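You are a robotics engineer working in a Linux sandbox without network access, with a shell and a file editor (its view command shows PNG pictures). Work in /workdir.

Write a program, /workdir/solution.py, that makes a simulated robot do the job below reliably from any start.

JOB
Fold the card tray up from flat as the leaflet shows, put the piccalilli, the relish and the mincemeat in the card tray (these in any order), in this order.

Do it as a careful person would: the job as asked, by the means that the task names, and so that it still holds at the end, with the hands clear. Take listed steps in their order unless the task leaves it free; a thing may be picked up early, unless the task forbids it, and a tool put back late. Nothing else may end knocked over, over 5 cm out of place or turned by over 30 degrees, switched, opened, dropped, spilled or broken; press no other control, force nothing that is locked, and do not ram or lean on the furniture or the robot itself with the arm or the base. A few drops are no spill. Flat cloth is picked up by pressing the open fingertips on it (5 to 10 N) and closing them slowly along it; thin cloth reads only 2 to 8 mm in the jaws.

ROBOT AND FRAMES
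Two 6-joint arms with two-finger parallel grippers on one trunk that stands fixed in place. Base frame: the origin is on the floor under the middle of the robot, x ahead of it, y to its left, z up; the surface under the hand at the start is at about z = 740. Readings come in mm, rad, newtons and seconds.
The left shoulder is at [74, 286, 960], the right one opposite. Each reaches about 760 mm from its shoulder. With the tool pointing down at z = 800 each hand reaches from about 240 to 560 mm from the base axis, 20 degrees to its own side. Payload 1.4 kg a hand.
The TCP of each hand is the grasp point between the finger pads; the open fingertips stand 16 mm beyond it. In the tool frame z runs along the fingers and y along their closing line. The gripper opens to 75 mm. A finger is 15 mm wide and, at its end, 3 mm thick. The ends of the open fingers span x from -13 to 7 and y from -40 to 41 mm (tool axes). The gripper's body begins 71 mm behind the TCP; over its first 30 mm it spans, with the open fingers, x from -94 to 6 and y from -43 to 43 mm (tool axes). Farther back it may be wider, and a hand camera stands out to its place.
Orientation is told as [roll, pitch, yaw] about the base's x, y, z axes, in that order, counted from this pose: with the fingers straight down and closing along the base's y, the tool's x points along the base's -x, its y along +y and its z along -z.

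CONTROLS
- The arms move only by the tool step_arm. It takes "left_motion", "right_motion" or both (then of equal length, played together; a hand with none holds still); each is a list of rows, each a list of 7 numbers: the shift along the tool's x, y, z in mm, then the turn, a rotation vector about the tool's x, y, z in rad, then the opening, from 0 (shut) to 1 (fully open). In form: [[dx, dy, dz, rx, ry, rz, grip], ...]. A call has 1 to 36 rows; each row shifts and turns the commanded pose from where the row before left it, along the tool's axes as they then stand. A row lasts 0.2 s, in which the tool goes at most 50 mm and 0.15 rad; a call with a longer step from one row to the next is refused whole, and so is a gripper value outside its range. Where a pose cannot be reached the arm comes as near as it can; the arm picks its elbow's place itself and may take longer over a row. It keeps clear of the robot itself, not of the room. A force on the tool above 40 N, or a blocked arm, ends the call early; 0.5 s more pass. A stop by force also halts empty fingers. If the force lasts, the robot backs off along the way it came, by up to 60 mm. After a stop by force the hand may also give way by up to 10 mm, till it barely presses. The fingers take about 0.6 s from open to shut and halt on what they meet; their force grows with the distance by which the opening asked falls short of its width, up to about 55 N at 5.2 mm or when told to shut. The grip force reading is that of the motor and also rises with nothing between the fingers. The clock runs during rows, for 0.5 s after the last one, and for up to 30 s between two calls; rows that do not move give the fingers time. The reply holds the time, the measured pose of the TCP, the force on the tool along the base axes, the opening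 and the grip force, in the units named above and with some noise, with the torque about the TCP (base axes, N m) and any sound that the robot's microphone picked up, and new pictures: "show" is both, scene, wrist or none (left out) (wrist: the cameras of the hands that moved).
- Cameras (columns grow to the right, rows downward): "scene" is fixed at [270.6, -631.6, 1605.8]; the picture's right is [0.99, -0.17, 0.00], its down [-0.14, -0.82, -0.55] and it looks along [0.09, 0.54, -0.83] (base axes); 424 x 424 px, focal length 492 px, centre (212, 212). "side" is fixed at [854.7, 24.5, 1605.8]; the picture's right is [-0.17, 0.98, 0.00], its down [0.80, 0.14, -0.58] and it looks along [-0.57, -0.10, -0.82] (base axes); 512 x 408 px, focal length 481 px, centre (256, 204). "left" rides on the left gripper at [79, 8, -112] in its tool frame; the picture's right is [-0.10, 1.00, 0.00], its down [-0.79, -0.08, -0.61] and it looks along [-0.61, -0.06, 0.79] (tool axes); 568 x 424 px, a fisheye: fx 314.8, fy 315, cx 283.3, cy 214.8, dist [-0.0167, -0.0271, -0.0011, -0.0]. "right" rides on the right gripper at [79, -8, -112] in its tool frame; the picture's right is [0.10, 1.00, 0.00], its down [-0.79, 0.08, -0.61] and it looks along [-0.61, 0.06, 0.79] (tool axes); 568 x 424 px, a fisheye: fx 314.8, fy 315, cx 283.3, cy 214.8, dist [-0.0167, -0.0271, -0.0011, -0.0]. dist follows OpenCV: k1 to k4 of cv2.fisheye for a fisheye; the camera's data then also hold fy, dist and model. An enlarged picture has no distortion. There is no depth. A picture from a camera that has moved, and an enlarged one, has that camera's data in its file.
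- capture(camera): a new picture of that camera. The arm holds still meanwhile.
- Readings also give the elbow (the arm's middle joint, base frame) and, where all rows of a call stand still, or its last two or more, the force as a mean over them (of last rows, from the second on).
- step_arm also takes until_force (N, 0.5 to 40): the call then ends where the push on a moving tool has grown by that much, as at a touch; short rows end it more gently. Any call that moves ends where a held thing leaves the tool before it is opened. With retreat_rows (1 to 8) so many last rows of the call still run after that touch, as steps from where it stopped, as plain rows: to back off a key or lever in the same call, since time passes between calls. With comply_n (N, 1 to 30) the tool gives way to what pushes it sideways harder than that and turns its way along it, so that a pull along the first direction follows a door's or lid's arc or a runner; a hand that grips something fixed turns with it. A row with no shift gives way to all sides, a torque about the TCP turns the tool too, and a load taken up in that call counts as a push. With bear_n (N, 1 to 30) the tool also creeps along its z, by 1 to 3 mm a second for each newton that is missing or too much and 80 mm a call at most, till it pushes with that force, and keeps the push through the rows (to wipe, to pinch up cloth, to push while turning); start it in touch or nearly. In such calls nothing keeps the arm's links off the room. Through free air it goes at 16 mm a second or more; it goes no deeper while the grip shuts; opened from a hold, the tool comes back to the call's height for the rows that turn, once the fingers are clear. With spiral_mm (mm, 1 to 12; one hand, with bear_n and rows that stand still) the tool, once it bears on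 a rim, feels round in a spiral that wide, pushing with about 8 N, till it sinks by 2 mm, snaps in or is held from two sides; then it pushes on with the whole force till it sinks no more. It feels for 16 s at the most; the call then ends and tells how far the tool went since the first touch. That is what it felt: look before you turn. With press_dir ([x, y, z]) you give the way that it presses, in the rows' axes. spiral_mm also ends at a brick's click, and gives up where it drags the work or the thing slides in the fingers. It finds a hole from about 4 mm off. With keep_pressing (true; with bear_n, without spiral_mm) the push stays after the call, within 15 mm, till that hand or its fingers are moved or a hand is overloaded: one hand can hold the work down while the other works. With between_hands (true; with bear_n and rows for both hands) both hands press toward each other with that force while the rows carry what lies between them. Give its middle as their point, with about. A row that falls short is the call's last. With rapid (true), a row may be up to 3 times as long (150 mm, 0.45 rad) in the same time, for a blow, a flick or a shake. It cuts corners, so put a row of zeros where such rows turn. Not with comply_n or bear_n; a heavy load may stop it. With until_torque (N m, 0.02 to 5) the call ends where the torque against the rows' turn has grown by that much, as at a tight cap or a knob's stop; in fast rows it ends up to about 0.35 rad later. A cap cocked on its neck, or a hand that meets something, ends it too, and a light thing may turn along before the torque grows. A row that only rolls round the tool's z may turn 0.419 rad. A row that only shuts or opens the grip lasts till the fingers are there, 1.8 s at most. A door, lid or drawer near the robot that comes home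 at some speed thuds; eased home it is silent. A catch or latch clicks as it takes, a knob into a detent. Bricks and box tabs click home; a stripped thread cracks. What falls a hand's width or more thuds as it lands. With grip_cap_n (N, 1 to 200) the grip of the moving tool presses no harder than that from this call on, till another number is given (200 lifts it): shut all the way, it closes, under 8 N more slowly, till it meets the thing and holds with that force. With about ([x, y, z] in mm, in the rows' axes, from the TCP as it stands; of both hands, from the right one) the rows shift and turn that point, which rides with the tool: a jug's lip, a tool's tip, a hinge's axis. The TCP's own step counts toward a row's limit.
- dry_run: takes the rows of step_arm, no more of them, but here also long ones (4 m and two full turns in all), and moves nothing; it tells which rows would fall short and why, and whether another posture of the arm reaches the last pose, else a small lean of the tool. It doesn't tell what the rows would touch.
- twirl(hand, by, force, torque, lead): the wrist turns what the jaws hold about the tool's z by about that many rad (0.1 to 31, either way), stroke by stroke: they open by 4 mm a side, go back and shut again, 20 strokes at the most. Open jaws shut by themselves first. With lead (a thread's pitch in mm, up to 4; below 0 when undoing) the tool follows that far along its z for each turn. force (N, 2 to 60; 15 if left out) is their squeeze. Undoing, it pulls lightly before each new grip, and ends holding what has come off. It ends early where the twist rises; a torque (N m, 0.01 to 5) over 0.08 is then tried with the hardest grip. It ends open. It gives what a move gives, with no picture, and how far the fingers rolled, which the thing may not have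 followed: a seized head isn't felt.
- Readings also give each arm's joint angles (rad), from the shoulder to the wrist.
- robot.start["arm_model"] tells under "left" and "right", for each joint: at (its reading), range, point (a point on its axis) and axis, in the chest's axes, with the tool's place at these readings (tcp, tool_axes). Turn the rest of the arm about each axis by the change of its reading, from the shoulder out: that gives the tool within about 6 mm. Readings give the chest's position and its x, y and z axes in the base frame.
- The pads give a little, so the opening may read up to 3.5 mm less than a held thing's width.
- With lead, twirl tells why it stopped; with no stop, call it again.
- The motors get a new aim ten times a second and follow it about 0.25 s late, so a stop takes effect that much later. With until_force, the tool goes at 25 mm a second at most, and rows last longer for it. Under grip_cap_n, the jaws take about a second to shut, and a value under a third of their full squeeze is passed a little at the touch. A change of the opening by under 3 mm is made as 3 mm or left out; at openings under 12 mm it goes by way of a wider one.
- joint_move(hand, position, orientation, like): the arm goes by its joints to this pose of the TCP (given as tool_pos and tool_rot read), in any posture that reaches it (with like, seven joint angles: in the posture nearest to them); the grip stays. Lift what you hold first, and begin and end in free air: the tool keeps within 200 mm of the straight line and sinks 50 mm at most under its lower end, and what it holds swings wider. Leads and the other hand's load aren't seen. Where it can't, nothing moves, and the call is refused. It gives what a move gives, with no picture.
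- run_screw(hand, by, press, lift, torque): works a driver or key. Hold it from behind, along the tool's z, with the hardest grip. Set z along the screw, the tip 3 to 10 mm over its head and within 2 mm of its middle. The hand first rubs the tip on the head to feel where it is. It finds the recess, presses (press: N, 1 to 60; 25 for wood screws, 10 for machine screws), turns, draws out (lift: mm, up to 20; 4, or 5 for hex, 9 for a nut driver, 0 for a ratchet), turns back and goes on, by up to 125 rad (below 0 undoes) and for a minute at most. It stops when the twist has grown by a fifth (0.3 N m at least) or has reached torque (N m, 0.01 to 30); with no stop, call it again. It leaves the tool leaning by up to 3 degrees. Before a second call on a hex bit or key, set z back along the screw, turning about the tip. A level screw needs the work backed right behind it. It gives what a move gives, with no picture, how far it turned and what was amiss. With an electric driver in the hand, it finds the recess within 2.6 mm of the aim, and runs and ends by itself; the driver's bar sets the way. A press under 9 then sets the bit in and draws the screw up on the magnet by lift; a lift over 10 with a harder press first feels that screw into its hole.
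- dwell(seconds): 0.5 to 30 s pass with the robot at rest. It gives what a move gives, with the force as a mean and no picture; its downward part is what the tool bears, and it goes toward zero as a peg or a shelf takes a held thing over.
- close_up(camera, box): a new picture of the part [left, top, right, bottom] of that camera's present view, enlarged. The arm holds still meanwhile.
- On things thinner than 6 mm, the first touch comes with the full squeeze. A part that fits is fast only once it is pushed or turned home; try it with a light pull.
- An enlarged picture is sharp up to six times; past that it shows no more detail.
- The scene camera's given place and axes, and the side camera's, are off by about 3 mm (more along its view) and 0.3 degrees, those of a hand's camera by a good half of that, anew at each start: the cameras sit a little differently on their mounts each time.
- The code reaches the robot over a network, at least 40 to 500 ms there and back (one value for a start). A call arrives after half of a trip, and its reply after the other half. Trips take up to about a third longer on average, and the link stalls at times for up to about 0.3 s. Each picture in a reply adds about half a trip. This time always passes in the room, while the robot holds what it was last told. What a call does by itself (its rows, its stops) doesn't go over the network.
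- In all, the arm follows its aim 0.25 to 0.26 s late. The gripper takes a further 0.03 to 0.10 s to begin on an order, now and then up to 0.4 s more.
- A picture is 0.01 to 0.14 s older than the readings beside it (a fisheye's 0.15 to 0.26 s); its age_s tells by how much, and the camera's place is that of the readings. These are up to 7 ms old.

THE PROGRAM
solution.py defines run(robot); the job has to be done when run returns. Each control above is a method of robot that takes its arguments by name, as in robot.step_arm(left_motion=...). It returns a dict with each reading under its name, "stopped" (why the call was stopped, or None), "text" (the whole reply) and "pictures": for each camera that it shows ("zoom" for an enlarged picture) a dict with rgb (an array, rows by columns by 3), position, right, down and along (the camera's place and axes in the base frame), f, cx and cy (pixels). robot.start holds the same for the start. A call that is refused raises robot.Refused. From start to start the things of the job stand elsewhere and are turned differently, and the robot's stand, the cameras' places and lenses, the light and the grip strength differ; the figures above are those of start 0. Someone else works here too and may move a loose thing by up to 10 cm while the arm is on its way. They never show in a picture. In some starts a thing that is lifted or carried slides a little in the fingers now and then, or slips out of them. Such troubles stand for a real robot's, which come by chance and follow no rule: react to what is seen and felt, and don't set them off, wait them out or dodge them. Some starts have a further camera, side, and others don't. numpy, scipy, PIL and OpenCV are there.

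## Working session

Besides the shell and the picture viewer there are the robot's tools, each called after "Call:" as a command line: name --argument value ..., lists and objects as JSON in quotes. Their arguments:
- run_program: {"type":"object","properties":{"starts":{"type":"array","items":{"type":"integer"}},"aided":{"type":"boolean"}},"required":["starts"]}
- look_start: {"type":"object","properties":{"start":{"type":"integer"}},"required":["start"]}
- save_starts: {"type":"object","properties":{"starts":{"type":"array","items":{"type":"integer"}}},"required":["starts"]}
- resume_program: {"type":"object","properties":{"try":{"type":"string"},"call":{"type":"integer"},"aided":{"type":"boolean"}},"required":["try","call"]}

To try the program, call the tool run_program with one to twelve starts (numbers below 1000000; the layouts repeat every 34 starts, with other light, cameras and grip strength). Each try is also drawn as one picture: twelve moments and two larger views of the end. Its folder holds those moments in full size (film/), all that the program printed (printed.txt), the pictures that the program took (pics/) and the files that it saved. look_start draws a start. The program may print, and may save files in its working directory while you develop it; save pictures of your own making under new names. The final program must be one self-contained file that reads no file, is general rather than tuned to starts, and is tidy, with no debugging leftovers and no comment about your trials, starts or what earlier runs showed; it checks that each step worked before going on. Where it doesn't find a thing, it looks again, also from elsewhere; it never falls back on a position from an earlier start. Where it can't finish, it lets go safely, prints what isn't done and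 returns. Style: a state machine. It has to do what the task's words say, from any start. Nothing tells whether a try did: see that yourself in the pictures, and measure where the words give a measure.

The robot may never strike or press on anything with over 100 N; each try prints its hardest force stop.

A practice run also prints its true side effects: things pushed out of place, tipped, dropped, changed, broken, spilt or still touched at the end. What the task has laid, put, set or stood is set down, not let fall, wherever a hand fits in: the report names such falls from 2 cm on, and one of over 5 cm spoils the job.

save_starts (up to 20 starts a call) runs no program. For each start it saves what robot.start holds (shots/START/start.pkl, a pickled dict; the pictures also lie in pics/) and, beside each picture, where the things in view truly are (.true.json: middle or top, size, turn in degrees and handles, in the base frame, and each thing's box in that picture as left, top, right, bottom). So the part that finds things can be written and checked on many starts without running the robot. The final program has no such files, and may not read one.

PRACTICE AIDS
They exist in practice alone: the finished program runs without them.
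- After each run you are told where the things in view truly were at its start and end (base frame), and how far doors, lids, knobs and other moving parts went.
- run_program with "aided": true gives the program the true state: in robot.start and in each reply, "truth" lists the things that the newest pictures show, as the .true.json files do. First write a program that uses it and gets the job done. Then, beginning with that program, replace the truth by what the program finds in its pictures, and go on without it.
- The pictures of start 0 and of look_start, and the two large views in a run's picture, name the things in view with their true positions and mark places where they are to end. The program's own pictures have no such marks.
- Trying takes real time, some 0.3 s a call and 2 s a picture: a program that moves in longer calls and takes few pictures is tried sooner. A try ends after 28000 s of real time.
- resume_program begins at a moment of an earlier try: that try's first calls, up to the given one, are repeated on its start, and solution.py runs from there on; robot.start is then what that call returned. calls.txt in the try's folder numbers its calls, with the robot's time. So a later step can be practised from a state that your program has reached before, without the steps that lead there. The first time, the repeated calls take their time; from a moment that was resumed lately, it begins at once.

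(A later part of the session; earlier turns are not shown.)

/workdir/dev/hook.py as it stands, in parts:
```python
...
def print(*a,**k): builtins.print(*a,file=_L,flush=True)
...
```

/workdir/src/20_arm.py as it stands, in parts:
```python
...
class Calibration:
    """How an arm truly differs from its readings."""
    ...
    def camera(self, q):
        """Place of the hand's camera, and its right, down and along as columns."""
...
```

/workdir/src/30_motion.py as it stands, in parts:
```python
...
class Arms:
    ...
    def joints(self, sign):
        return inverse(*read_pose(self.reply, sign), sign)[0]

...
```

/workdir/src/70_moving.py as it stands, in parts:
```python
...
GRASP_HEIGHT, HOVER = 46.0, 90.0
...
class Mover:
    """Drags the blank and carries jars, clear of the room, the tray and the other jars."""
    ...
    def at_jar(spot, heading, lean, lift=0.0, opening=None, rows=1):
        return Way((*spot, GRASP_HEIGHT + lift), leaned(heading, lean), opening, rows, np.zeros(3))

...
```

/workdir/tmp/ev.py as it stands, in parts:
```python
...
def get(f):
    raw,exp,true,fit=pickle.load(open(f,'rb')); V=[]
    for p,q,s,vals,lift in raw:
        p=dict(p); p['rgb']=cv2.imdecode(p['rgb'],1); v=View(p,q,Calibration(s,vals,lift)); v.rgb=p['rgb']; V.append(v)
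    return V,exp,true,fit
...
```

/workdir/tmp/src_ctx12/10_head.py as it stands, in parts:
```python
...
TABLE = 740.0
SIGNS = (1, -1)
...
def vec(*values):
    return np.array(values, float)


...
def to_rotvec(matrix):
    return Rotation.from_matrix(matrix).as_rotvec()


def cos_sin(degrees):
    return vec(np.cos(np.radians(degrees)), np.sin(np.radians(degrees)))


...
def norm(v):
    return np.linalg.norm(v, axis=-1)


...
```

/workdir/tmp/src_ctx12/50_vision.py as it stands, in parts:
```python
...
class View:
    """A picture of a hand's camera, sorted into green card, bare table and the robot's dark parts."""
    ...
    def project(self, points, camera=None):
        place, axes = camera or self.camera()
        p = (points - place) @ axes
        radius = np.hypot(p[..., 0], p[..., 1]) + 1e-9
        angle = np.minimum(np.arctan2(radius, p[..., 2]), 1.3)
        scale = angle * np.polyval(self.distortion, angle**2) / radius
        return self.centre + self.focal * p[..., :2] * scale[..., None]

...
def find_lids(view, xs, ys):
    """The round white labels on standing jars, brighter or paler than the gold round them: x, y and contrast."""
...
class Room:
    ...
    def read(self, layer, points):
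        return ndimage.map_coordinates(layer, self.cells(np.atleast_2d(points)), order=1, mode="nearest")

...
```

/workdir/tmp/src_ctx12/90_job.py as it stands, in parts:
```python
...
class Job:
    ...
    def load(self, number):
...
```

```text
truly, at the start (base frame, mm): card tray middle [457.0, 208.0, 741.0], turned 69.0 degrees; piccalilli middle [436.0, 486.0, 775.0], turned 19.0 degrees; card tray inside top [453.0, 209.0, 743.0], turned 69.0 degrees; relish middle [488.0, -236.0, 775.0], turned -41.0 degrees; mincemeat middle [482.0, -130.0, 775.0], turned 156.0 degrees; card tray back wall middle [382.0, 236.0, 741.0], turned to -0.0 degrees (shut 90.0, open 0.0); card tray left back ear middle [335.0, 110.0, 741.0], turned to 0.0 degrees (shut 90.0, open 0.0); card tray right back ear middle [430.0, 362.0, 741.0], turned to -0.0 degrees (shut 90.0, open 0.0); card tray left outer wall middle [408.0, 79.0, 741.0], turned to 0.0 degrees (shut 90.0, open 0.0); card tray right outer wall middle [506.0, 336.0, 741.0], turned to 0.0 degrees (shut 90.0, open 0.0); card tray left wall top middle [399.0, 54.0, 741.0], turned to -0.0 degrees (shut 90.0, open 0.0); card tray right wall top middle [515.0, 362.0, 741.0], turned to -0.0 degrees (shut 90.0, open 0.0); card tray front wall middle [532.0, 179.0, 741.0], turned to -0.0 degrees (shut 90.0, open 0.0); card tray left inner wall middle [389.0, 28.0, 741.0], turned to -0.0 degrees (shut 90.0, open 0.0); card tray right inner wall middle [525.0, 387.0, 741.0], turned to -0.0 degrees (shut 90.0, open 0.0); card tray left front ear middle [484.0, 54.0, 741.0], turned to -0.0 degrees (shut 90.0, open 0.0)
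truly, at the end (base frame, mm): card tray middle [372.0, -12.0, 741.0], turned 78.0 degrees; piccalilli middle [384.0, 50.0, 778.0], turned -38.0 degrees; card tray inside top [368.0, -11.0, 743.0], turned 78.0 degrees; relish middle [373.0, -14.0, 778.0], turned -23.0 degrees; mincemeat middle [360.0, -72.0, 778.0], turned 143.0 degrees; card tray left wall top middle [349.0, -119.0, 790.0], turned to 86.9 degrees (shut 90.0, open 0.0); card tray right wall top middle [395.0, 96.0, 790.0], turned to 87.4 degrees (shut 90.0, open 0.0); card tray left outer wall middle [349.0, -123.0, 766.0], turned to 89.4 degrees (shut 90.0, open 0.0); card tray left front ear middle [381.0, -126.0, 764.0], turned to 89.5 degrees (shut 90.0, open 0.0); card tray left inner wall middle [350.0, -116.0, 766.0], turned to 92.3 degrees (shut 90.0, open 0.0); card tray right outer wall middle [396.0, 99.0, 766.0], turned to 89.4 degrees (shut 90.0, open 0.0); card tray left back ear middle [318.0, -113.0, 764.0], turned to 89.5 degrees (shut 90.0, open 0.0); card tray right inner wall middle [394.0, 92.0, 766.0], turned to 91.7 degrees (shut 90.0, open 0.0); card tray right front ear middle [427.0, 89.0, 764.0], turned to 89.5 degrees (shut 90.0, open 0.0); card tray right back ear middle [364.0, 103.0, 764.0], turned to 89.5 degrees (shut 90.0, open 0.0); card tray front wall middle [428.0, -23.0, 766.0], turned to 89.4 degrees (shut 90.0, open 0.0)
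truly, parts that move: card tray back wall turns from 90 (shut) to 0 (open) degrees: -0 at the start, -0 to 139.6 on the way, 89.4 at the end; card tray left back ear turns from 90 (shut) to 0 (open) degrees: 0 at the start, -10.6 to 163.4 on the way, 89.5 at the end; card tray right back ear turns from 90 (shut) to 0 (open) degrees: -0 at the start, -10.6 to 164 on the way, 89.5 at the end; card tray left outer wall turns from 90 (shut) to 0 (open) degrees: 0 at the start, -0.1 to 90.7 on the way, 89.4 at the end; card tray right outer wall turns from 90 (shut) to 0 (open) degrees: 0 at the start, -0.5 to 91 on the way, 89.4 at the end; card tray left wall top turns from 90 (shut) to 0 (open) degrees: -0 at the start, -1.7 to 88.3 on the way, 86.9 at the end; card tray right wall top turns from 90 (shut) to 0 (open) degrees: -0 at the start, -1.5 to 89 on the way, 87.4 at the end; card tray front wall turns from 90 (shut) to 0 (open) degrees: -0 at the start, -0 to 140 on the way, 89.4 at the end

start 63: the program ran to its end; ended at 1075 s after 463 calls; force stops 0; side effects: none; picture: runs/103_start63/film.png
truly, at the start (base frame, mm): card tray middle [521.0, 32.0, 741.0], turned 101.0 degrees; piccalilli middle [423.0, 466.0, 775.0], turned 73.0 degrees; card tray inside top [517.0, 32.0, 743.0], turned 101.0 degrees; relish middle [687.0, -186.0, 775.0], turned 34.0 degrees; mincemeat middle [461.0, -227.0, 775.0], turned -54.0 degrees; card tray left back ear middle [469.0, -115.0, 741.0], turned to 0.0 degrees (shut 90.0, open 0.0); card tray left wall top middle [553.0, -129.0, 741.0], turned to -0.0 degrees (shut 90.0, open 0.0); card tray left inner wall middle [558.0, -156.0, 741.0], turned to -0.0 degrees (shut 90.0, open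 0.0); card tray left outer wall middle [547.0, -103.0, 741.0], turned to 0.0 degrees (shut 90.0, open 0.0); card tray back wall middle [442.0, 17.0, 741.0], turned to -0.0 degrees (shut 90.0, open 0.0); card tray right back ear middle [417.0, 149.0, 741.0], turned to -0.0 degrees (shut 90.0, open 0.0); card tray left front ear middle [624.0, -84.0, 741.0], turned to -0.0 degrees (shut 90.0, open 0.0); card tray right outer wall middle [494.0, 167.0, 741.0], turned to 0.0 degrees (shut 90.0, open 0.0); card tray right wall top middle [489.0, 194.0, 741.0], turned to -0.0 degrees (shut 90.0, open 0.0); card tray right inner wall middle [484.0, 221.0, 741.0], turned to -0.0 degrees (shut 90.0, open 0.0); card tray front wall middle [600.0, 48.0, 741.0], turned to -0.0 degrees (shut 90.0, open 0.0)
truly, at the end (base frame, mm): card tray middle [397.0, -8.0, 741.0], turned 79.0 degrees; piccalilli middle [408.0, 52.0, 778.0], turned 17.0 degrees; card tray inside top [393.0, -8.0, 743.0], turned 79.0 degrees; relish middle [397.0, -10.0, 778.0], turned 82.0 degrees; mincemeat middle [386.0, -67.0, 778.0], turned -19.0 degrees; card tray right wall top middle [418.0, 100.0, 790.0], turned to 87.1 degrees (shut 90.0, open 0.0); card tray left wall top middle [376.0, -117.0, 790.0], turned to 87.2 degrees (shut 90.0, open 0.0); card tray right outer wall middle [419.0, 103.0, 766.0], turned to 89.4 degrees (shut 90.0, open 0.0); card tray right inner wall middle [417.0, 96.0, 766.0], turned to 92.1 degrees (shut 90.0, open 0.0); card tray right back ear middle [386.0, 106.0, 764.0], turned to 89.5 degrees (shut 90.0, open 0.0); card tray right front ear middle [449.0, 94.0, 764.0], turned to 89.5 degrees (shut 90.0, open 0.0); card tray left outer wall middle [375.0, -120.0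, 766.0], turned to 89.4 degrees (shut 90.0, open 0.0); card tray left inner wall middle [376.0, -113.0, 766.0], turned to 92.0 degrees (shut 90.0, open 0.0); card tray left back ear middle [344.0, -110.0, 764.0], turned to 89.5 degrees (shut 90.0, open 0.0); card tray left front ear middle [407.0, -123.0, 764.0], turned to 89.5 degrees (shut 90.0, open 0.0); card tray back wall middle [341.0, 3.0, 766.0], turned to 89.4 degrees (shut 90.0, open 0.0)
truly, parts that move: card tray left back ear turns from 90 (shut) to 0 (open) degrees: 0 at the start, -10.1 to 164.2 on the way, 89.5 at the end; card tray left wall top turns from 90 (shut) to 0 (open) degrees: -0 at the start, -1.5 to 88.8 on the way, 87.2 at the end; card tray left inner wall turns from 90 (shut) to 0 (open) degrees: -0 at the start, -0.1 to 133.9 on the way, 92 at the end; card tray left outer wall turns from 90 (shut) to 0 (open) degrees: 0 at the start, -0.2 to 90.7 on the way, 89.4 at the end; card tray back wall turns from 90 (shut) to 0 (open) degrees: -0 at the start, -0 to 139.4 on the way, 89.4 at the end; card tray right back ear turns from 90 (shut) to 0 (open) degrees: -0 at the start, -10.1 to 163.5 on the way, 89.5 at the end; card tray left front ear turns from 90 (shut) to 0 (open) degrees: -0 at the start, -10.5 to 145 on the way, 89.5 at the end; card tray right outer wall turns from 90 (shut) to 0 (open) degrees: 0 at the start, -0.3 to 90.8 on the way, 89.4 at the end

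start 64: the program ran to its end; ended at 1113 s after 474 calls; force stops 0; side effects: none; picture: runs/103_start64/film.png
truly, at the start (base frame, mm): card tray middle [502.0, 97.0, 741.0], turned -148.0 degrees; piccalilli middle [459.0, 375.0, 775.0], turned 102.0 degrees; card tray inside top [504.0, 94.0, 743.0], turned -148.0 degrees; relish middle [571.0, -283.0, 775.0], turned 72.0 degrees; mincemeat middle [450.0, -145.0, 775.0], turned 125.0 degrees; card tray right front ear middle [346.0, 92.0, 741.0], turned to 0.0 degrees (shut 90.0, open 0.0); card tray front wall middle [459.0, 165.0, 741.0], turned to -0.0 degrees (shut 90.0, open 0.0); card tray right outer wall middle [386.0, 23.0, 741.0], turned to 0.0 degrees (shut 90.0, open 0.0); card tray right wall top middle [363.0, 9.0, 741.0], turned to -0.0 degrees (shut 90.0, open 0.0); card tray right inner wall middle [341.0, -6.0, 741.0], turned to -0.0 degrees (shut 90.0, open 0.0); card tray left front ear middle [573.0, 236.0, 741.0], turned to -0.0 degrees (shut 90.0, open 0.0); card tray right back ear middle [431.0, -42.0, 741.0], turned to -0.0 degrees (shut 90.0, open 0.0); card tray back wall middle [546.0, 29.0, 741.0], turned to -0.0 degrees (shut 90.0, open 0.0); card tray left outer wall middle [618.0, 171.0, 741.0], turned to 0.0 degrees (shut 90.0, open 0.0); card tray left wall top middle [641.0, 186.0, 741.0], turned to -0.0 degrees (shut 90.0, open 0.0); card tray left inner wall middle [664.0, 200.0, 741.0], turned to -0.0 degrees (shut 90.0, open 0.0)
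truly, at the end (base frame, mm): card tray middle [392.0, -9.0, 741.0], turned -101.0 degrees; piccalilli middle [405.0, 52.0, 778.0], turned 46.0 degrees; card tray inside top [396.0, -10.0, 743.0], turned -101.0 degrees; relish middle [379.0, -73.0, 778.0], turned 106.0 degrees; mincemeat middle [392.0, -8.0, 778.0], turned 159.0 degrees; card tray left wall top middle [413.0, 99.0, 790.0], turned to 87.1 degrees (shut 90.0, open 0.0); card tray right wall top middle [371.0, -118.0, 790.0], turned to 86.9 degrees (shut 90.0, open 0.0); card tray left outer wall middle [413.0, 102.0, 766.0], turned to 89.4 degrees (shut 90.0, open 0.0); card tray right outer wall middle [370.0, -121.0, 766.0], turned to 89.4 degrees (shut 90.0, open 0.0); card tray left inner wall middle [412.0, 95.0, 766.0], turned to 92.0 degrees (shut 90.0, open 0.0); card tray left front ear middle [381.0, 105.0, 764.0], turned to 89.5 degrees (shut 90.0, open 0.0); card tray right front ear middle [339.0, -111.0, 764.0], turned to 89.5 degrees (shut 90.0, open 0.0); card tray left back ear middle [444.0, 93.0, 764.0], turned to 89.5 degrees (shut 90.0, open 0.0); card tray right inner wall middle [371.0, -114.0, 766.0], turned to 92.3 degrees (shut 90.0, open 0.0); card tray right back ear middle [402.0, -124.0, 764.0], turned to 89.5 degrees (shut 90.0, open 0.0); card tray front wall middle [336.0, 1.0, 766.0], turned to 89.4 degrees (shut 90.0, open 0.0)
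truly, parts that move: card tray right front ear turns from 90 (shut) to 0 (open) degrees: 0 at the start, -14.2 to 164 on the way, 89.5 at the end; card tray front wall turns from 90 (shut) to 0 (open) degrees: -0 at the start, -0 to 141.3 on the way, 89.4 at the end; card tray right outer wall turns from 90 (shut) to 0 (open) degrees: 0 at the start, -0.1 to 90.7 on the way, 89.4 at the end; card tray right wall top turns from 90 (shut) to 0 (open) degrees: -0 at the start, -1.2 to 88.4 on the way, 86.9 at the end; card tray right inner wall turns from 90 (shut) to 0 (open) degrees: -0 at the start, -0 to 131.2 on the way, 92.3 at the end; card tray left front ear turns from 90 (shut) to 0 (open) degrees: -0 at the start, -14.2 to 163.9 on the way, 89.5 at the end; card tray right back ear turns from 90 (shut) to 0 (open) degrees: -0 at the start, -12.5 to 143.3 on the way, 89.5 at the end; card tray back wall turns from 90 (shut) to 0 (open) degrees: -0 at the start, -0 to 140.5 on the way, 89.4 at the end

start 67: the program ran to its end; ended at 1125 s after 453 calls; force stops 0; side effects: none; picture: runs/103_start67/film.png
truly, at the start (base frame, mm): card tray middle [526.0, 78.0, 741.0], turned -97.0 degrees; piccalilli middle [442.0, 331.0, 775.0], turned 66.0 degrees; card tray inside top [530.0, 78.0, 743.0], turned -97.0 degrees; relish middle [490.0, -299.0, 775.0], turned -32.0 degrees; mincemeat middle [686.0, -191.0, 775.0], turned 73.0 degrees; card tray front wall middle [446.0, 88.0, 741.0], turned to -0.0 degrees (shut 90.0, open 0.0); card tray right front ear middle [430.0, -45.0, 741.0], turned to 0.0 degrees (shut 90.0, open 0.0); card tray left front ear middle [465.0, 222.0, 741.0], turned to -0.0 degrees (shut 90.0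, open 0.0); card tray right outer wall middle [508.0, -58.0, 741.0], turned to 0.0 degrees (shut 90.0, open 0.0); card tray left outer wall middle [544.0, 214.0, 741.0], turned to 0.0 degrees (shut 90.0, open 0.0); card tray right wall top middle [505.0, -85.0, 741.0], turned to -0.0 degrees (shut 90.0, open 0.0); card tray left wall top middle [547.0, 242.0, 741.0], turned to -0.0 degrees (shut 90.0, open 0.0); card tray right inner wall middle [501.0, -112.0, 741.0], turned to -0.0 degrees (shut 90.0, open 0.0); card tray left inner wall middle [551.0, 268.0, 741.0], turned to -0.0 degrees (shut 90.0, open 0.0); card tray back wall middle [606.0, 68.0, 741.0], turned to -0.0 degrees (shut 90.0, open 0.0)
truly, at the end (base frame, mm): card tray middle [394.0, -14.0, 741.0], turned -102.0 degrees; piccalilli middle [449.0, 403.0, 775.0], turned 67.0 degrees; card tray inside top [398.0, -15.0, 743.0], turned -102.0 degrees; relish middle [381.0, -75.0, 778.0], turned 2.0 degrees; mincemeat middle [782.0, -170.0, 775.0], turned 68.0 degrees; card tray right wall top middle [372.0, -122.0, 790.0], turned to 88.4 degrees (shut 90.0, open 0.0); card tray left wall top middle [416.0, 94.0, 790.0], turned to 88.1 degrees (shut 90.0, open 0.0); card tray right outer wall middle [371.0, -126.0, 766.0], turned to 89.4 degrees (shut 90.0, open 0.0); card tray left outer wall middle [417.0, 97.0, 766.0], turned to 89.4 degrees (shut 90.0, open 0.0); card tray right inner wall middle [372.0, -119.0, 766.0], turned to 90.7 degrees (shut 90.0, open 0.0); card tray left inner wall middle [416.0, 90.0, 766.0], turned to 91.0 degrees (shut 90.0, open 0.0); card tray right back ear middle [403.0, -129.0, 764.0], turned to 89.5 degrees (shut 90.0, open 0.0); card tray left back ear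 middle [448.0, 87.0, 764.0], turned to 89.5 degrees (shut 90.0, open 0.0); card tray right front ear middle [340.0, -116.0, 764.0], turned to 89.5 degrees (shut 90.0, open 0.0); card tray left front ear middle [385.0, 100.0, 764.0], turned to 89.5 degrees (shut 90.0, open 0.0); card tray back wall middle [450.0, -26.0, 766.0], turned to 89.4 degrees (shut 90.0, open 0.0)
truly, parts that move: card tray front wall turns from 90 (shut) to 0 (open) degrees: -0 at the start, -0 to 139.8 on the way, 89.4 at the end; card tray right front ear turns from 90 (shut) to 0 (open) degrees: 0 at the start, -10.9 to 163.2 on the way, 89.5 at the end; card tray left front ear turns from 90 (shut) to 0 (open) degrees: -0 at the start, -10.9 to 163.8 on the way, 89.5 at the end; card tray right outer wall turns from 90 (shut) to 0 (open) degrees: 0 at the start, -0.4 to 90.7 on the way, 89.4 at the end; card tray left outer wall turns from 90 (shut) to 0 (open) degrees: 0 at the start, -0.7 to 90.6 on the way, 89.4 at the end; card tray right wall top turns from 90 (shut) to 0 (open) degrees: -0 at the start, -0.9 to 90 on the way, 88.4 at the end; card tray left wall top turns from 90 (shut) to 0 (open) degrees: -0 at the start, -0 to 89.7 on the way, 88.1 at the end; card tray right inner wall turns from 90 (shut) to 0 (open) degrees: -0 at the start, -0 to 133.7 on the way, 90.7 at the end
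```

```bash
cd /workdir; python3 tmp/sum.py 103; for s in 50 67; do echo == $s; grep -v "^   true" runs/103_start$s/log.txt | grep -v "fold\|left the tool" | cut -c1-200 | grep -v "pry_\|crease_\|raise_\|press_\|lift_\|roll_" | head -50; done
```

```text
== start19 survey @17 park2 {#18 dry_run every row is in reach} {#19 dry_run every row is in reach} {#20 dry_run every row is in reach} {#21 dry_run every row is in reach} @31 park1 {#32 dry_run every row is in reach} {#33 dry_run every row is in reach} {#34 dry_run every row is in reach} {#35 dry_run every row is in reach} drag tune pry+ drag cr+ pry- cr- raise- pw-(1/84) raise+ pw+(83/84) ears(W83/84 E79/91/82/90) lift+ roll+(89/87/93)~~** pe+(89/88/91) lift- roll-(90/79/100)** pe-(89/86/93) @374 load2 {#375 dry_run every row is in reach} {#376 dry_run right hand would fall short: row 14 (row 14: the arm would me} @398 load0 {#399 dry_run every row is in reach} {#400 dry_run right hand would fall short: row 6 (row 6: the arm would meet} @423 load1 {#424 dry_run every row is in reach} {#425 dry_run left hand would fall short: row 9, 10 (row 9: the arm would m} finish <Done: > <end #449 t1169 clicks 0>
== start24 survey @17 park2 {#18 dry_run every row is in reach} {#19 dry_run every row is in reach} {#20 dry_run every row is in reach} {#21 dry_run every row is in reach} @30 park0 {#31 dry_run every row is in reach} {#32 dry_run every row is in reach} {#33 dry_run every row is in reach} {#34 dry_run every row is in reach} @44 park1 {#45 dry_run every row is in reach} {#46 dry_run every row is in reach} {#47 dry_run every row is in reach} {#48 dry_run every row is in reach} drag tune flaps raise- pw-(1/84) raise+ pw+(84/83) ears(W82/84 E79/91/82/90) lift+ roll+(89/82/97)~~~** pe+(89/88/91) lift- roll-(90/82/98)** pe-(89/87/92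) @373 load2 {#374 dry_run every row is in reach} {#375 dry_run right hand would fall short: row 9 (row 9: the arm would meet} @398 load1 {#399 dry_run every row is in reach} {#400 dry_run right hand would fall short: row 9, 10 (row 9: the arm would } @422 load0 {#423 dry_run every row is in reach} {#424 dry_run every row is in reach} finish <Done: > <end #448 t964 clicks 0>
== start36 survey @17 park0 {#18 dry_run every row is in reach} {#19 dry_run every row is in reach} {#20 dry_run every row is in reach} {#21 dry_run every row is in reach} @31 park2 {#32 dry_run every row is in reach} {#33 dry_run every row is in reach} {#34 dry_run every row is in reach} {#35 dry_run every row is in reach} @45 park1 {#46 dry_run every row is in reach} {#47 dry_run every row is in reach} {#48 dry_run every row is in reach} {#49 dry_run every row is in reach} drag tune flaps raise- pw-(1/83) shift raise+ pw+(84/83) ears(W84/84 E80/90/83/90) lift+ roll+(90/79/100)~** pe+(89/88/91) lift- roll-(90/80/99)** pe-(89/87/92) @383 load2 {#384 dry_run every row is in reach} {#385 dry_run right hand would fall short: row 8, 9 (row 8: the arm would m} @407 load0 {#408 dry_run every row is in reach} {#409 dry_run right hand would fall short: row 9, 10 (row 9: the arm would } @431 load1 {#432 dry_run every row is in reach} {#433 dry_run every row is in reach} finish <Done: > <end #457 t1097 clicks 0>
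== start39 survey @17 park0 {#18 dry_run every row is in reach} {#19 dry_run every row is in reach} {#20 dry_run every row is in reach} {#21 dry_run every row is in reach} @31 park1 {#32 dry_run every row is in reach} {#33 dry_run every row is in reach} {#34 dry_run every row is in reach} {#35 dry_run every row is in reach} drag tune flaps raise- pw-(1/84) raise+ pw+(84/84) ears(W84/84 E82/90/83/88) lift+ roll+(89/86/93)~~** pe+(89/87/92) lift- roll-(90/80/99)** pe-(89/87/92) @358 load1 {#359 dry_run every row is in reach} {#360 dry_run right hand would fall short: row 7 (row 7: the arm would meet} @383 load0 {#384 dry_run every row is in reach} {#385 dry_run every row is in reach} load2 @408 park2 {#409 dry_run every row is in reach} {#410 dry_run every row is in reach} {#411 dry_run every row is in reach} {#412 dry_run every row is in reach} @421 load2 {#422 dry_run every row is in reach} {#423 dry_run every row is in reach} finish <Done: > <end #446 t1018 clicks 0>
== start41 survey @17 park2 {#18 dry_run every row is in reach} {#19 dry_run every row is in reach} {#20 dry_run every row is in reach} {#21 dry_run every row is in reach} @29 park0 {#30 dry_run every row is in reach} {#31 dry_run every row is in reach} {#32 dry_run every row is in reach} {#33 dry_run every row is in reach} @42 park1 {#43 dry_run every row is in reach} {#44 dry_run every row is in reach} {#45 dry_run every row is in reach} {#46 dry_run every row is in reach} drag drag tune flaps raise- pw-(1/85) raise+ pw+(85/84) ears(W82/85 E82/89/80/91) lift+ roll+(89/84/95)~~** pe+(89/87/92) lift- roll-(90/80/99)** pe-(89/87/92) @387 load1 {#388 dry_run every row is in reach} {#389 dry_run right hand would fall short: row 7 (row 7: the arm would meet} @412 load0 {#413 dry_run every row is in reach} {#414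 dry_run every row is in reach} @437 load2 {#438 dry_run every row is in reach} {#439 dry_run right hand would fall short: row 9, 10, 11 (row 9: the arm wo} finish <Done: > <end #463 t1015 clicks 0>
== start45 survey @17 park1 {#18 dry_run every row is in reach} {#19 dry_run every row is in reach} {#20 dry_run every row is in reach} {#21 dry_run every row is in reach} seek @49 park1 {#50 dry_run every row is in reach} {#51 dry_run every row is in reach} {#52 dry_run every row is in reach} {#53 dry_run every row is in reach} @62 park0 {#63 dry_run every row is in reach} {#64 dry_run every row is in reach} {#65 dry_run every row is in reach} {#66 dry_run every row is in reach} @75 park2 {#76 dry_run every row is in reach} {#77 dry_run every row is in reach} {#78 dry_run every row is in reach} {#79 dry_run every row is in reach} drag drag tune flaps raise- pw-(1/82) raise+ pw+(82/82) ears(W82/83 E83/90/83/90) lift+ roll+(89/84/95)~** pe+(89/87/92) lift- roll-(90/79/100)** pe-(89/87/92) @421 load1 {#422 dry_run every row is in reach} {#423 dry_run right hand would fall short: row 7, 8 (row 7: the arm would m} @446 load0 {#447 dry_run every row is in reach} {#448 dry_run right hand would fall short: row 8, 9, 10 (row 8: the arm wou} @470 load2 {#471 dry_run every row is in reach} {#472 dry_run every row is in reach} finish <Done: > <end #496 t1179 clicks 0>
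== start50 survey drag drag tune flaps raise- pw-(1/84) raise+ pw+(84/83) ears(W82/84 E81/91/80/92) lift+ roll+(89/86/94)~~** shift pe+(89/87/92) lift- roll-(90/79/100)** pe-(89/88/91) load1 @354 park1 {#355 dry_run every row is in reach} {#356 dry_run every row is in reach} {#357 dry_run every row is in reach} {#358 dry_run every row is in reach} load2 @375 park2 {#376 dry_run every row is in reach} {#377 dry_run every row is in reach} {#378 dry_run every row is in reach} {#379 dry_run every row is in reach} load0 @397 park0 {#398 dry_run every row is in reach} {#399 dry_run every row is in reach} {#400 dry_run every row is in reach} {#401 dry_run every row is in reach} seek load1 @429 park1 {#430 dry_run every row is in reach} {#431 dry_run every row is in reach} {#432 dry_run every row is in reach} {#433 dry_run every row is in reach} seek load1 @461 park1 {#462 dry_run every row is in reach} {#463 dry_run every row is in reach} {#464 dry_run every row is in reach} {#465 dry_run every row is in reach} seek @493 load1 <Not done: 3 of the jars are not in the tray> <end #493 t1064 clicks 0>
== start55 survey @17 park1 {#18 dry_run every row is in reach} {#19 dry_run every row is in reach} {#20 dry_run every row is in reach} {#21 dry_run every row is in reach} @31 park0 {#32 dry_run every row is in reach} {#33 dry_run every row is in reach} {#34 dry_run every row is in reach} {#35 dry_run every row is in reach} drag drag tune flaps raise- pw-(1/85) raise+ pw+(82/84) ears(W82/85 E82/92/82/90) lift+ roll+(89/85/94)~~** pe+(89/87/92) lift- roll-(90/81/98)** pe-(89/87/92) @374 load2 {#375 dry_run every row is in reach} {#376 dry_run every row is in reach} @399 load0 {#400 dry_run every row is in reach} {#401 dry_run right hand would fall short: row 8, 9 (row 8: the arm would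 m} @424 load1 {#425 dry_run every row is in reach} {#426 dry_run left hand would fall short: row 10, 11 (row 10: the arm would} finish <Done: > <end #450 t1042 clicks 0>
== start60 survey @17 park2 {#18 dry_run every row is in reach} {#19 dry_run every row is in reach} {#20 dry_run every row is in reach} {#21 dry_run every row is in reach} @30 park0 {#31 dry_run every row is in reach} {#32 dry_run every row is in reach} {#33 dry_run every row is in reach} {#34 dry_run every row is in reach} @46 park1 {#47 dry_run every row is in reach} {#48 dry_run every row is in reach} {#49 dry_run every row is in reach} {#50 dry_run every row is in reach} drag drag tune flaps raise- pw-(1/83) raise+ pw+(83/82) ears(W82/83 E82/93/81/90) lift+ roll+(89/84/95)~** pe+(89/88/92) lift- roll-(90/79/100)** pe-(89/87/92) @389 load0 {#390 dry_run every row is in reach} {#391 dry_run right hand would fall short: row 8 (row 8: the arm would meet} @414 load1 {#415 dry_run every row is in reach} {#416 dry_run right hand would fall short: row 9, 10, 11 (row 9: the arm wo} @439 load2 {#440 dry_run every row is in reach} {#441 dry_run left hand would fall short: row 11, 12 (row 11: the arm would} finish <Done: > <end #465 t1143 clicks 0>
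== start63 survey @17 park0 {#18 dry_run every row is in reach} {#19 dry_run every row is in reach} {#20 dry_run every row is in reach} {#21 dry_run every row is in reach} @31 park2 {#32 dry_run every row is in reach} {#33 dry_run every row is in reach} {#34 dry_run every row is in reach} {#35 dry_run every row is in reach} drag drag tune flaps raise- pw-(1/83) raise+ pw+(83/82) ears(W83/83 E80/91/82/90) shift lift+ roll+(89/82/97)~~** pe+(89/87/92) lift- roll-(90/80/99)** pe-(89/87/92) @388 load0 {#389 dry_run every row is in reach} {#390 dry_run right hand would fall short: row 7 (row 7: the arm would meet} @412 load2 {#413 dry_run every row is in reach} {#414 dry_run right hand would fall short: row 9, 10, 11 (row 9: the arm wo} @437 load1 {#438 dry_run every row is in reach} {#439 dry_run every row is in reach} finish <Done: > <end #463 t1075 clicks 0>
== start64 survey @17 park0 {#18 dry_run every row is in reach} {#19 dry_run every row is in reach} {#20 dry_run every row is in reach} {#21 dry_run every row is in reach} @31 park1 {#32 dry_run every row is in reach} {#33 dry_run every row is in reach} {#34 dry_run every row is in reach} {#35 dry_run every row is in reach} drag drag tune pry+ drag cr+ pry- cr- raise- pw-(1/84) raise+ pw+(84/84) shift ears(W83/84 E81/90/81/90) lift+ roll+(89/87/92)~** pe+(89/87/92) lift- roll-(90/80/99)** pe-(89/87/92) @399 load2 {#400 dry_run every row is in reach} {#401 dry_run every row is in reach} @424 load0 {#425 dry_run every row is in reach} {#426 dry_run right hand would fall short: row 8, 9, 10 (row 8: the arm wou} @449 load1 {#450 dry_run every row is in reach} {#451 dry_run every row is in reach} finish <Done: > <end #474 t1113 clicks 0>
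== start67 survey @17 park0 {#18 dry_run every row is in reach} {#19 dry_run every row is in reach} {#20 dry_run every row is in reach} {#21 dry_run every row is in reach} @31 park1 {#32 dry_run every row is in reach} {#33 dry_run every row is in reach} {#34 dry_run every row is in reach} {#35 dry_run every row is in reach} drag tune flaps raise- pw-(1/83) raise+ pw+(84/83) ears(W81/84 E81/90/81/90) lift+ roll+(89/82/97)~** pe+(89/88/91) lift- roll-(90/81/98)~** pe-(89/88/91) @359 load1 {#360 dry_run every row is in reach} {#361 dry_run right hand would fall short: row 7, 8 (row 7: the arm would m} load2 @384 park2 {#385 dry_run every row is in reach} {#386 dry_run every row is in reach} {#387 dry_run every row is in reach} {#388 dry_run every row is in reach} seek load2 @433 park2 <park: there is no way to move a jar aside> recover load2 @443 park2 <park: there is no way to move a jar aside> recover @453 load2 <Not done: 2 of the jars are not in the tray> <end #453 t1124 clicks 0>
== 50
@0 t0 survey
   blank 425,-85,1.9 W 0  home (392, 25, -11) jars [[665,-202],[629,9],[617,121]] true 611,129,0 663,-196,0 625,16,0
@17 t19 drag
@32 t56 drag
@47 t87 tune
   res 2.2 12 lift [-0.8  2.3]
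   #265 step_arm  heard: click, click
@275 t684 shift_tray
   #331 step_arm  heard: click, click
@354 t862 load 1
@354 t862 park 1
   #355 dry_run  every row is in reach
   #356 dry_run  every row is in reach
   #357 dry_run  every row is in reach
   #358 dry_run  every row is in reach
   hover [629.1   9.4] (1, -45, 48) saw [634.3  -1. ]
@375 t899 load 2
@375 t899 park 2
   #376 dry_run  every row is in reach
   #377 dry_run  every row is in reach
   #378 dry_run  every row is in reach
   #379 dry_run  every row is in reach
   hover [616.7 121.2] (1, -45, 36) saw [601.5 128.5]
@397 t938 load 0
@397 t938 park 0
   #398 dry_run  every row is in reach
   #399 dry_run  every row is in reach
   #400 dry_run  every row is in reach
   #401 dry_run  every row is in reach
   hover [ 665.4 -202.2] (-1, 45, 36) saw None
@404 t946 seek_jars
   jars [[428,442],[664,-204],[520,427]] true 420,445,0 663,-196,0 513,431,0
@429 t980 load 1
@429 t980 park 1
   #430 dry_run  every row is in reach
   #431 dry_run  every row is in reach
   #432 dry_run  every row is in reach
   #433 dry_run  every row is in reach
   hover [ 664.3 -204.1] (-1, 45, 36) saw None
@436 t989 seek_jars
   jars [[428,443],[664,-204],[520,426]] true 420,445,0 663,-196,0 513,431,0
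@461 t1022 load 1
@461 t1022 park 1
   #462 dry_run  every row is in reach
   #463 dry_run  every row is in reach
   #464 dry_run  every row is in reach
   #465 dry_run  every row is in reach
   hover [ 663.8 -204. ] (-1, 45, 36) saw None
@468 t1031 seek_jars
   jars [[428,442],[664,-205],[521,426]] true 420,445,0 663,-196,0 513,431,0
== 67
@0 t0 survey
   blank 515,78,-7.3 W 0  home (392, -10, -11) jars [[430,331],[480,-300],[673,-191]] true 442,331,0 490,-299,0 686,-191,0
@17 t25 park 0
   #18 dry_run  every row is in reach
   #19 dry_run  every row is in reach
   #20 dry_run  every row is in reach
   #21 dry_run  every row is in reach
@31 t63 park 1
   #32 dry_run  every row is in reach
   #33 dry_run  every row is in reach
   #34 dry_run  every row is in reach
   #35 dry_run  every row is in reach
@53 t100 drag
@68 t135 tune
   res 1.9 12 lift [0.8 0.7]
   #285 step_arm  heard: click, click
   #336 step_arm  heard: click, click
@359 t957 load 1
   #360 dry_run  every row is in reach
   #361 dry_run  right hand would fall short: row 7, 8 (row 7: the arm would meet the other arm; short by 16.0 mm and 0.0 rad; 
   jars [[435,405],[369,-76],[673,-191]] true 449,403,0 381,-75,3 686,-191,0
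@384 t1005 load 2
@384 t1005 park 2
   #385 dry_run  every row is in reach
   #386 dry_run  every row is in reach
   #387 dry_run  every row is in reach
   #388 dry_run  every row is in reach
   hover [ 673.4 -190.9] (-1, 15, 36) saw None
@391 t1016 seek_jars
   jars [[369,-73],[435,406],[766,-171]] true 449,403,0 381,-75,3 782,-170,0
   jars [[368,-75],[435,406],[766,-171]] true 449,403,0 381,-75,3 782,-170,0
@433 t1086 load 2
@433 t1086 park 2
park: there is no way to move a jar aside
@433 t1086 recover
   jars [[370,-76],[435,406],[766,-171]] true 449,403,0 381,-75,3 782,-170,0
@443 t1105 load 2
@443 t1105 park 2
park: there is no way to move a jar aside
@443 t1105 recover
   jars [[369,-76],[435,406],[766,-171]] true 449,403,0 381,-75,3 782,-170,0
@453 t1124 load 2
Not done: 2 of the jars are not in the tray
end #453 t1124 clicks 0
```

```bash
cd /workdir; sed -i 's/if r.get(.stopped.) or (x and name!=.capture.)/if r.get("stopped") or (x and name!="capture" and (name!="dry_run" or "body" in r["text"]))/' dev/hook.py; grep -c dry_run dev/hook.py; cat > tmp/hv4.py <<'E'
exec(open('/workdir/tmp/ev.py').read().split("if __name__")[0])
ims=[]
for f in sys.argv[1:]:
    raw,jar,grip,txt=pickle.load(open(f,'rb')); p,q,s,vals,lift=raw[0]; p=dict(p); p['rgb']=cv2.imdecode(p['rgb'],1); v=View(p,q,Calibration(s,vals,lift))
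    xs,ys=(np.arange(c-70,c+70,1.5) for c in jar); L=find_lids(v,xs,ys); print(f[-24:],jar,grip,np.degrees(q).round(),np.array(L).round(2).tolist(),txt,'cam',v.camera()[0])
    im=np.ascontiguousarray(p['rgb'][...,::-1]); 
    for z,r in ((71,17),(0,26)):
        ring=np.array([[*(jar+r*cos_sin(a)),TABLE+z] for a in range(0,360,15)])
        for x in v.project(ring): cv2.circle(im,tuple(map(int,x)),1,(255,0,0),-1)
    ims.append(im)
while len(ims)%3: ims.append(0*ims[0])
cv2.imwrite('/workdir/tmp/a.png',np.vstack([np.hstack(ims[i:i+3]) for i in range(0,len(ims),3)]))
E
python3 tmp/hv4.py $(ls runs/103_start50/hover*.pkl | head -4) $(ls runs/103_start67/hover*.pkl | tail -1) $(ls runs/103_start39/hover*.pkl | tail -2 | head -1)
```

```text
1
103_start50/hover361.pkl [629.1   9.4] (1, -45, 48) [-23.  66.  37.  37.  15.  13.] [[634.33, -1.0, 0.84]] [[665,-202],[629,9],[617,121]] true 611,129,0 663,-196,0 625,16,0 cam [536.2 114.1 898.1]
103_start50/hover382.pkl [616.7 121.2] (1, -45, 36) [-14.  65.  33.  56.  16.  24.] [[601.49, 128.49, 0.71]] [[665,-202],[525,420],[617,121]] true 611,129,0 663,-196,0 513,431,0 cam [530.5 219.6 925.6]
103_start50/hover404.pkl [ 665.4 -202.2] (-1, 45, 36) [  6.  64.  33.  48. -23. -35.] [] [[665,-202],[525,420],[420,450]] true 420,445,0 663,-196,0 513,431,0 cam [ 580.4 -301.5  922.4]
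103_start50/hover436.pkl [ 664.3 -204.1] (-1, 45, 36) [  6.  64.  33.  47. -23. -35.] [[705.79, -195.77, 0.2]] [[428,442],[664,-204],[520,427]] true 420,445,0 663,-196,0 513,431,0 cam [ 580.9 -302.3  919.6]
103_start67/hover391.pkl [ 673.4 -190.9] (-1, 15, 36) [ 9. 67. 29. 44. -5. -6.] [] [[435,405],[369,-76],[673,-191]] true 449,403,0 381,-75,3 782,-170,0 cam [ 550.7 -229.5  922.6]
103_start39/hover415.pkl [ 691.3 -355.7] (-1, 30, 48) [-11.  67.  34.  42. -30. -31.] [[689.72, -355.69, 1.0]] [[403,45],[380,-78],[691,-356]] true 393,47,3 681,-352,0 370,-74,3 cam [ 574.3 -432.1  892.1]
```

View /workdir/tmp/a.png

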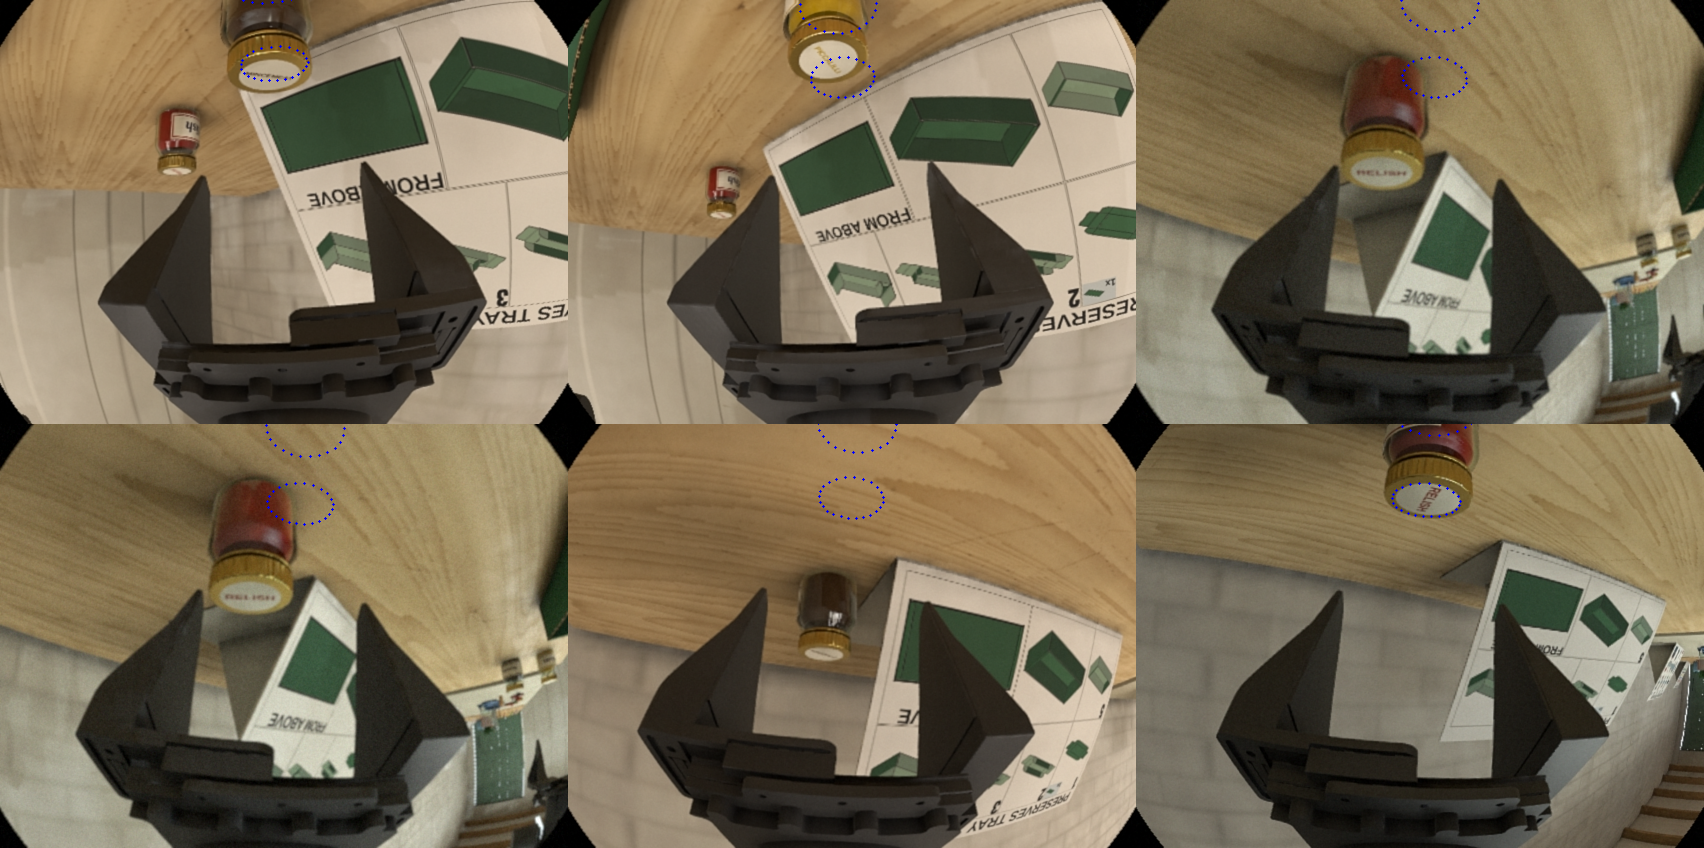

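```bash
cd /workdir; cat > tmp/hv5.py <<'E'
exec(open('/workdir/tmp/ev.py').read().split("if __name__")[0])
for f in sorted(glob.glob('/workdir/runs/103*/hover*.pkl')):
    raw,jar,grip,txt=pickle.load(open(f,'rb')); p,q,s,vals,lift=raw[0]; p=dict(p); p['rgb']=cv2.imdecode(p['rgb'],1); C=Calibration(s,vals,lift); v=View(p,q,C)
    place,ax=Calibration(s).camera(q); A=np.array([p['right'],p['down'],p['along']]).T
    w=Mover.at_jar(jar,grip[1],grip[2],HOVER); qc,spare=C.joints(vec(*w.at)+vec(0,0,TABLE),w.axes)
    xs,ys=(np.arange(c-70,c+70,1.5) for c in jar); L=[l for l in find_lids(v,xs,ys) if l[2]>.25]; e=min([norm(vec(*l[:2])-jar) for l in L],default=99)
    if grip[2]>12 or e>6: print(f[-20:-4],grip,'sp%.0f'%spare,'err%.0f'%e,'pic-read',(p['position']-place).round(),np.degrees(to_rotvec(A@ax.T)).round(1),'dq',np.degrees(q-qc).round(1),'zero',np.degrees(vals[:6]).round(1),'age',p.get('age_s'))
E
python3 tmp/hv5.py; grep -n "" runs/103_start50/calls.txt | sed -n 398,406p
```

```text
start19/hover403 (-1, 30, 24) sp10 err5 pic-read [-2. -0.  0.] [-0.1  0.1 -0. ] dq [ 0.2 -1.   1.6 -0.9  0.2  0. ] zero [-0.4  0.4 -0.2  1.5 -2.7  0.2] age 0.216
start39/hover415 (-1, 30, 48) sp8 err2 pic-read [ 1. -1. -0.] [ 0.   0.1 -0. ] dq [ 0.1 -0.2  0.5  0.5  0.2 -0.5] zero [ 0.3 -0.  -0.1 -3.   1.2  1.2] age 0.237
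start41/hover024 (-1, 45, 24) sp23 err1 pic-read [1. 0. 0.] [-0.1  0.1 -0.2] dq [ 0.  -0.2 -0.3  0.   0.3  0.4] zero [-0.1 -0.2  0.   1.1  1.5  2.3] age 0.218
start41/hover442 (-1, 60, 0) sp24 err13 pic-read [ 1. -0.  1.] [-0.1  0.1 -0. ] dq [ 0.1 -0.1 -0.  -0.3  0.   0.2] zero [ 0.1 -0.1  0.4  0.8  1.8  2.6] age 0.221
start45/hover024 (1, -45, 0) sp90 err99 pic-read [-0. -1. -0.] [ 0.  -0.   0.1] dq [-0.2 -0.2  0.1 -0.2 -0.3 -0.3] zero [ 0.1  0.6 -0.3 -0.3  1.4  3.6] age 0.224
start50/hover361 (1, -45, 48) sp10 err12 pic-read [ 0.  0. -1.] [-0.  -0.1  0. ] dq [ 0.1 -0.3 -0.   0.6  0.4  0.2] zero [-0.4  0.4 -0.6 -5.1  1.1  2. ] age 0.229
start50/hover382 (1, -45, 36) sp8 err17 pic-read [ 0.  0. -1.] [-0. -0. -0.] dq [-0.   0.8 -1.9  1.2  0.   0.2] zero [-0.4  0.4 -0.6 -5.1  1.1  2. ] age 0.208
start50/hover404 (-1, 45, 36) sp7 err99 pic-read [-2. -1. -2.] [-0.1  0.6  0.1] dq [-0.  -0.6  0.4 -0.9  0.3 -0.4] zero [ 0.  -0.   0.4  4.6  1.6  0.8] age 0.197
start50/hover436 (-1, 45, 36) sp9 err99 pic-read [-2. -2. -1.] [-0.1  0.6  0.1] dq [ 0.1  0.4 -1.  -0.6  0.6 -0.2] zero [ 0.  -0.   0.4  4.6  1.6  0.8] age 0.214
start50/hover468 (-1, 45, 36) sp9 err99 pic-read [-2. -2. -0.] [-0.   0.5  0.1] dq [-0.   0.8 -1.1 -0.4  0.5 -0.4] zero [ 0.  -0.   0.4  4.6  1.6  0.8] age 0.224
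start55/hover379 (-1, 45, 24) sp11 err1 pic-read [ 1. -1.  1.] [-0.1  0.  -0.1] dq [ 0.1  0.1 -0.8  0.6  0.1 -0.2] zero [ 0.7  0.1 -0.5 -1.9  2.4 -3.5] age 0.206
start63/hover038 (-1, 15, 48) sp34 err1 pic-read [0. 2. 0.] [-0.1  0.1  0.1] dq [-0.   0.2 -0.2  0.1 -0.1 -0.3] zero [ 0.  -0.1  0.2 -0.  -0.2 -2.6] age 0.238
start64/hover404 (-1, 45, 24) sp29 err0 pic-read [-2.  2.  0.] [-0.  -0.1 -0.1] dq [ 0.1  0.1  0.4 -0.3  0.2 -0.3] zero [-0.4  0.3 -0.1 -3.1 -1.3  0.5] age 0.222
start67/hover391 (-1, 15, 36) sp4 err99 pic-read [-2.  2. -1.] [-0.2  0.8 -0. ] dq [-0.  -1.2  1.9 -1.7 -0.4 -0.4] zero [ 0.4 -0.2  0.7  3.3  1.3  1.4] age 0.229
398:398 940.5 s dry_run
399:399 940.7 s dry_run
400:400 940.9 s dry_run
401:401 941.1 s dry_run
402:402 943.0 s step_arm
403:403 946.4 s step_arm
404:404 946.6 s capture
405:405 951.1 s step_arm
406:406 952.0 s joint_move
```

```bash
cd /workdir; cat > tmp/c1.py <<'E'
exec(open('/workdir/tmp/ev.py').read().split("if __name__")[0])
rows=[]
for d in sorted(glob.glob('/workdir/runs/103*'))+sorted(glob.glob('/workdir/runs/098*'))+sorted(glob.glob('/workdir/runs/095*')):
    n,name,a,D,A=pickle.loads(zlib.decompress(open(sorted(glob.glob(d+'/state*.pkl'))[-1],'rb').read()))
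    if not D['tuned']: continue
    L=sorted(glob.glob(d+'/look*.pkl')); E=[]
    for f in L[4:]:
        raw,exp,true,fit=pickle.load(open(f,'rb'))
        if true is not None: E.append(true[:2]-fit[:2])
    e=np.median(E,0)
    for s in SIGNS:
        v=A['calibration'][s][0]; rows.append([*np.degrees(v[:6]),*(v[6:8]+e),v[8],A['calibration'][s][1],*v[9:12],s])
rows=np.array(rows); rows=rows[np.argsort(rows[:,3])]
print('J1 J2 J3 J4 J5 J6 | bx by bz lift | cam'); print(rows[::3])
print(np.corrcoef(rows[:,:10].T)[3:6].round(2)*100)
print(np.polyfit(rows[:,3],rows[:,6],1),np.polyfit(rows[:,4],rows[:,7],1))
E
python3 tmp/c1.py
```

```text
J1 J2 J3 J4 J5 J6 | bx by bz lift | cam
[[ -0.4   0.4  -0.6  -5.1   1.1   2.  -21.5   4.6   3.1  -0.8  -0.7  -0.2  -3.5   1. ]
 [ -0.2   0.3   0.2  -3.7   1.1  -0.7 -11.    5.3   1.8   2.3   0.2  -0.4  -3.6   1. ]
 [ -0.1   0.7  -0.9  -3.    0.1   0.4 -17.9   2.4   1.1   0.9   1.   -1.2  -3.4   1. ]
 [  0.5  -0.1   0.   -2.9   2.    3.2 -12.4   1.6   0.6   0.8  -0.6   1.8  -1.7  -1. ]
 [  0.5  -0.    0.2  -1.8   3.   -0.1  -7.    6.1  -1.8   1.   -1.5  -0.6  -1.8   1. ]
 [ -0.3   0.3  -0.3  -1.4  -2.1   1.   -5.7  -4.3   0.2   0.9   2.6   1.   -3.3  -1. ]
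 [ -0.3   0.2  -0.3  -0.8  -0.4  -0.1  -5.    1.4  -0.4   0.    1.8   1.1  -3.7   1. ]
 [  0.1  -0.1   0.   -0.7   1.6  -1.4  -5.5   6.3  -0.9   1.1   0.4   1.3  -4.9  -1. ]
 [  0.1   0.8  -1.1  -0.3  -0.9  -1.1  -7.8   0.3  -0.7   1.8   0.7   0.3  -5.5   1. ]
 [  0.2  -0.1   0.2   0.    0.1  -2.4   1.1   2.   -1.9   1.8  -3.    1.1   1.4  -1. ]
 [ -0.2   0.2   0.3   0.7  -2.1   3.3   4.9  -5.9  -0.9   2.4  -1.5  -0.4  -1.9  -1. ]
 [  0.    0.2  -0.2   0.9   1.3  -0.3   3.    4.1  -1.2  -0.    1.2   1.7  -2.4   1. ]
 [  0.4   0.1  -0.    1.2  -0.    1.6   6.6  -2.5  -1.9   1.6   0.1   1.2  -2.4  -1. ]
 [  0.9   0.3  -0.3   1.5  -1.1   0.8  -3.2  -8.5  -2.4   1.6   1.    1.1  -1.3   1. ]
 [  0.4  -0.1   0.4   1.9  -0.4  -3.    6.2  -1.4  -1.3  -0.7  -1.7  -0.5  -2.7   1. ]
 [  1.5   0.    0.6   2.4   0.   -3.1  19.8  -6.   -1.    1.8   2.4   2.1  -3.   -1. ]
 [ -0.4  -0.1  -0.1   3.5  -3.    2.8  10.1  -7.2  -5.1   1.6  -0.4   0.    0.7   1. ]
 [  0.1  -0.2   1.    3.8  -0.4   3.5  20.1  -3.   -3.    1.9   0.1   1.8  -4.2  -1. ]
 [ -0.1   0.1   0.2   4.    0.2   1.4  15.6   2.5  -3.8   1.3  -0.6   0.4  -1.5  -1. ]
 [ -0.1   0.7  -0.2   5.9  -1.5  -0.3  19.6  -2.6  -2.3   1.5  -0.3   0.5  -3.2   1. ]]
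[[  2. -16.  41. 100. -16.  18.  96. -27. -67.  29.]
 [ 45. -24.  18. -16. 100.  14. -10.  79.  13.  -3.]
 [ -9. -18.  28.  18.  14. 100.  20. -16.  -4.   5.]]
[ 4.  -0.4] [1.9 0.6]
```

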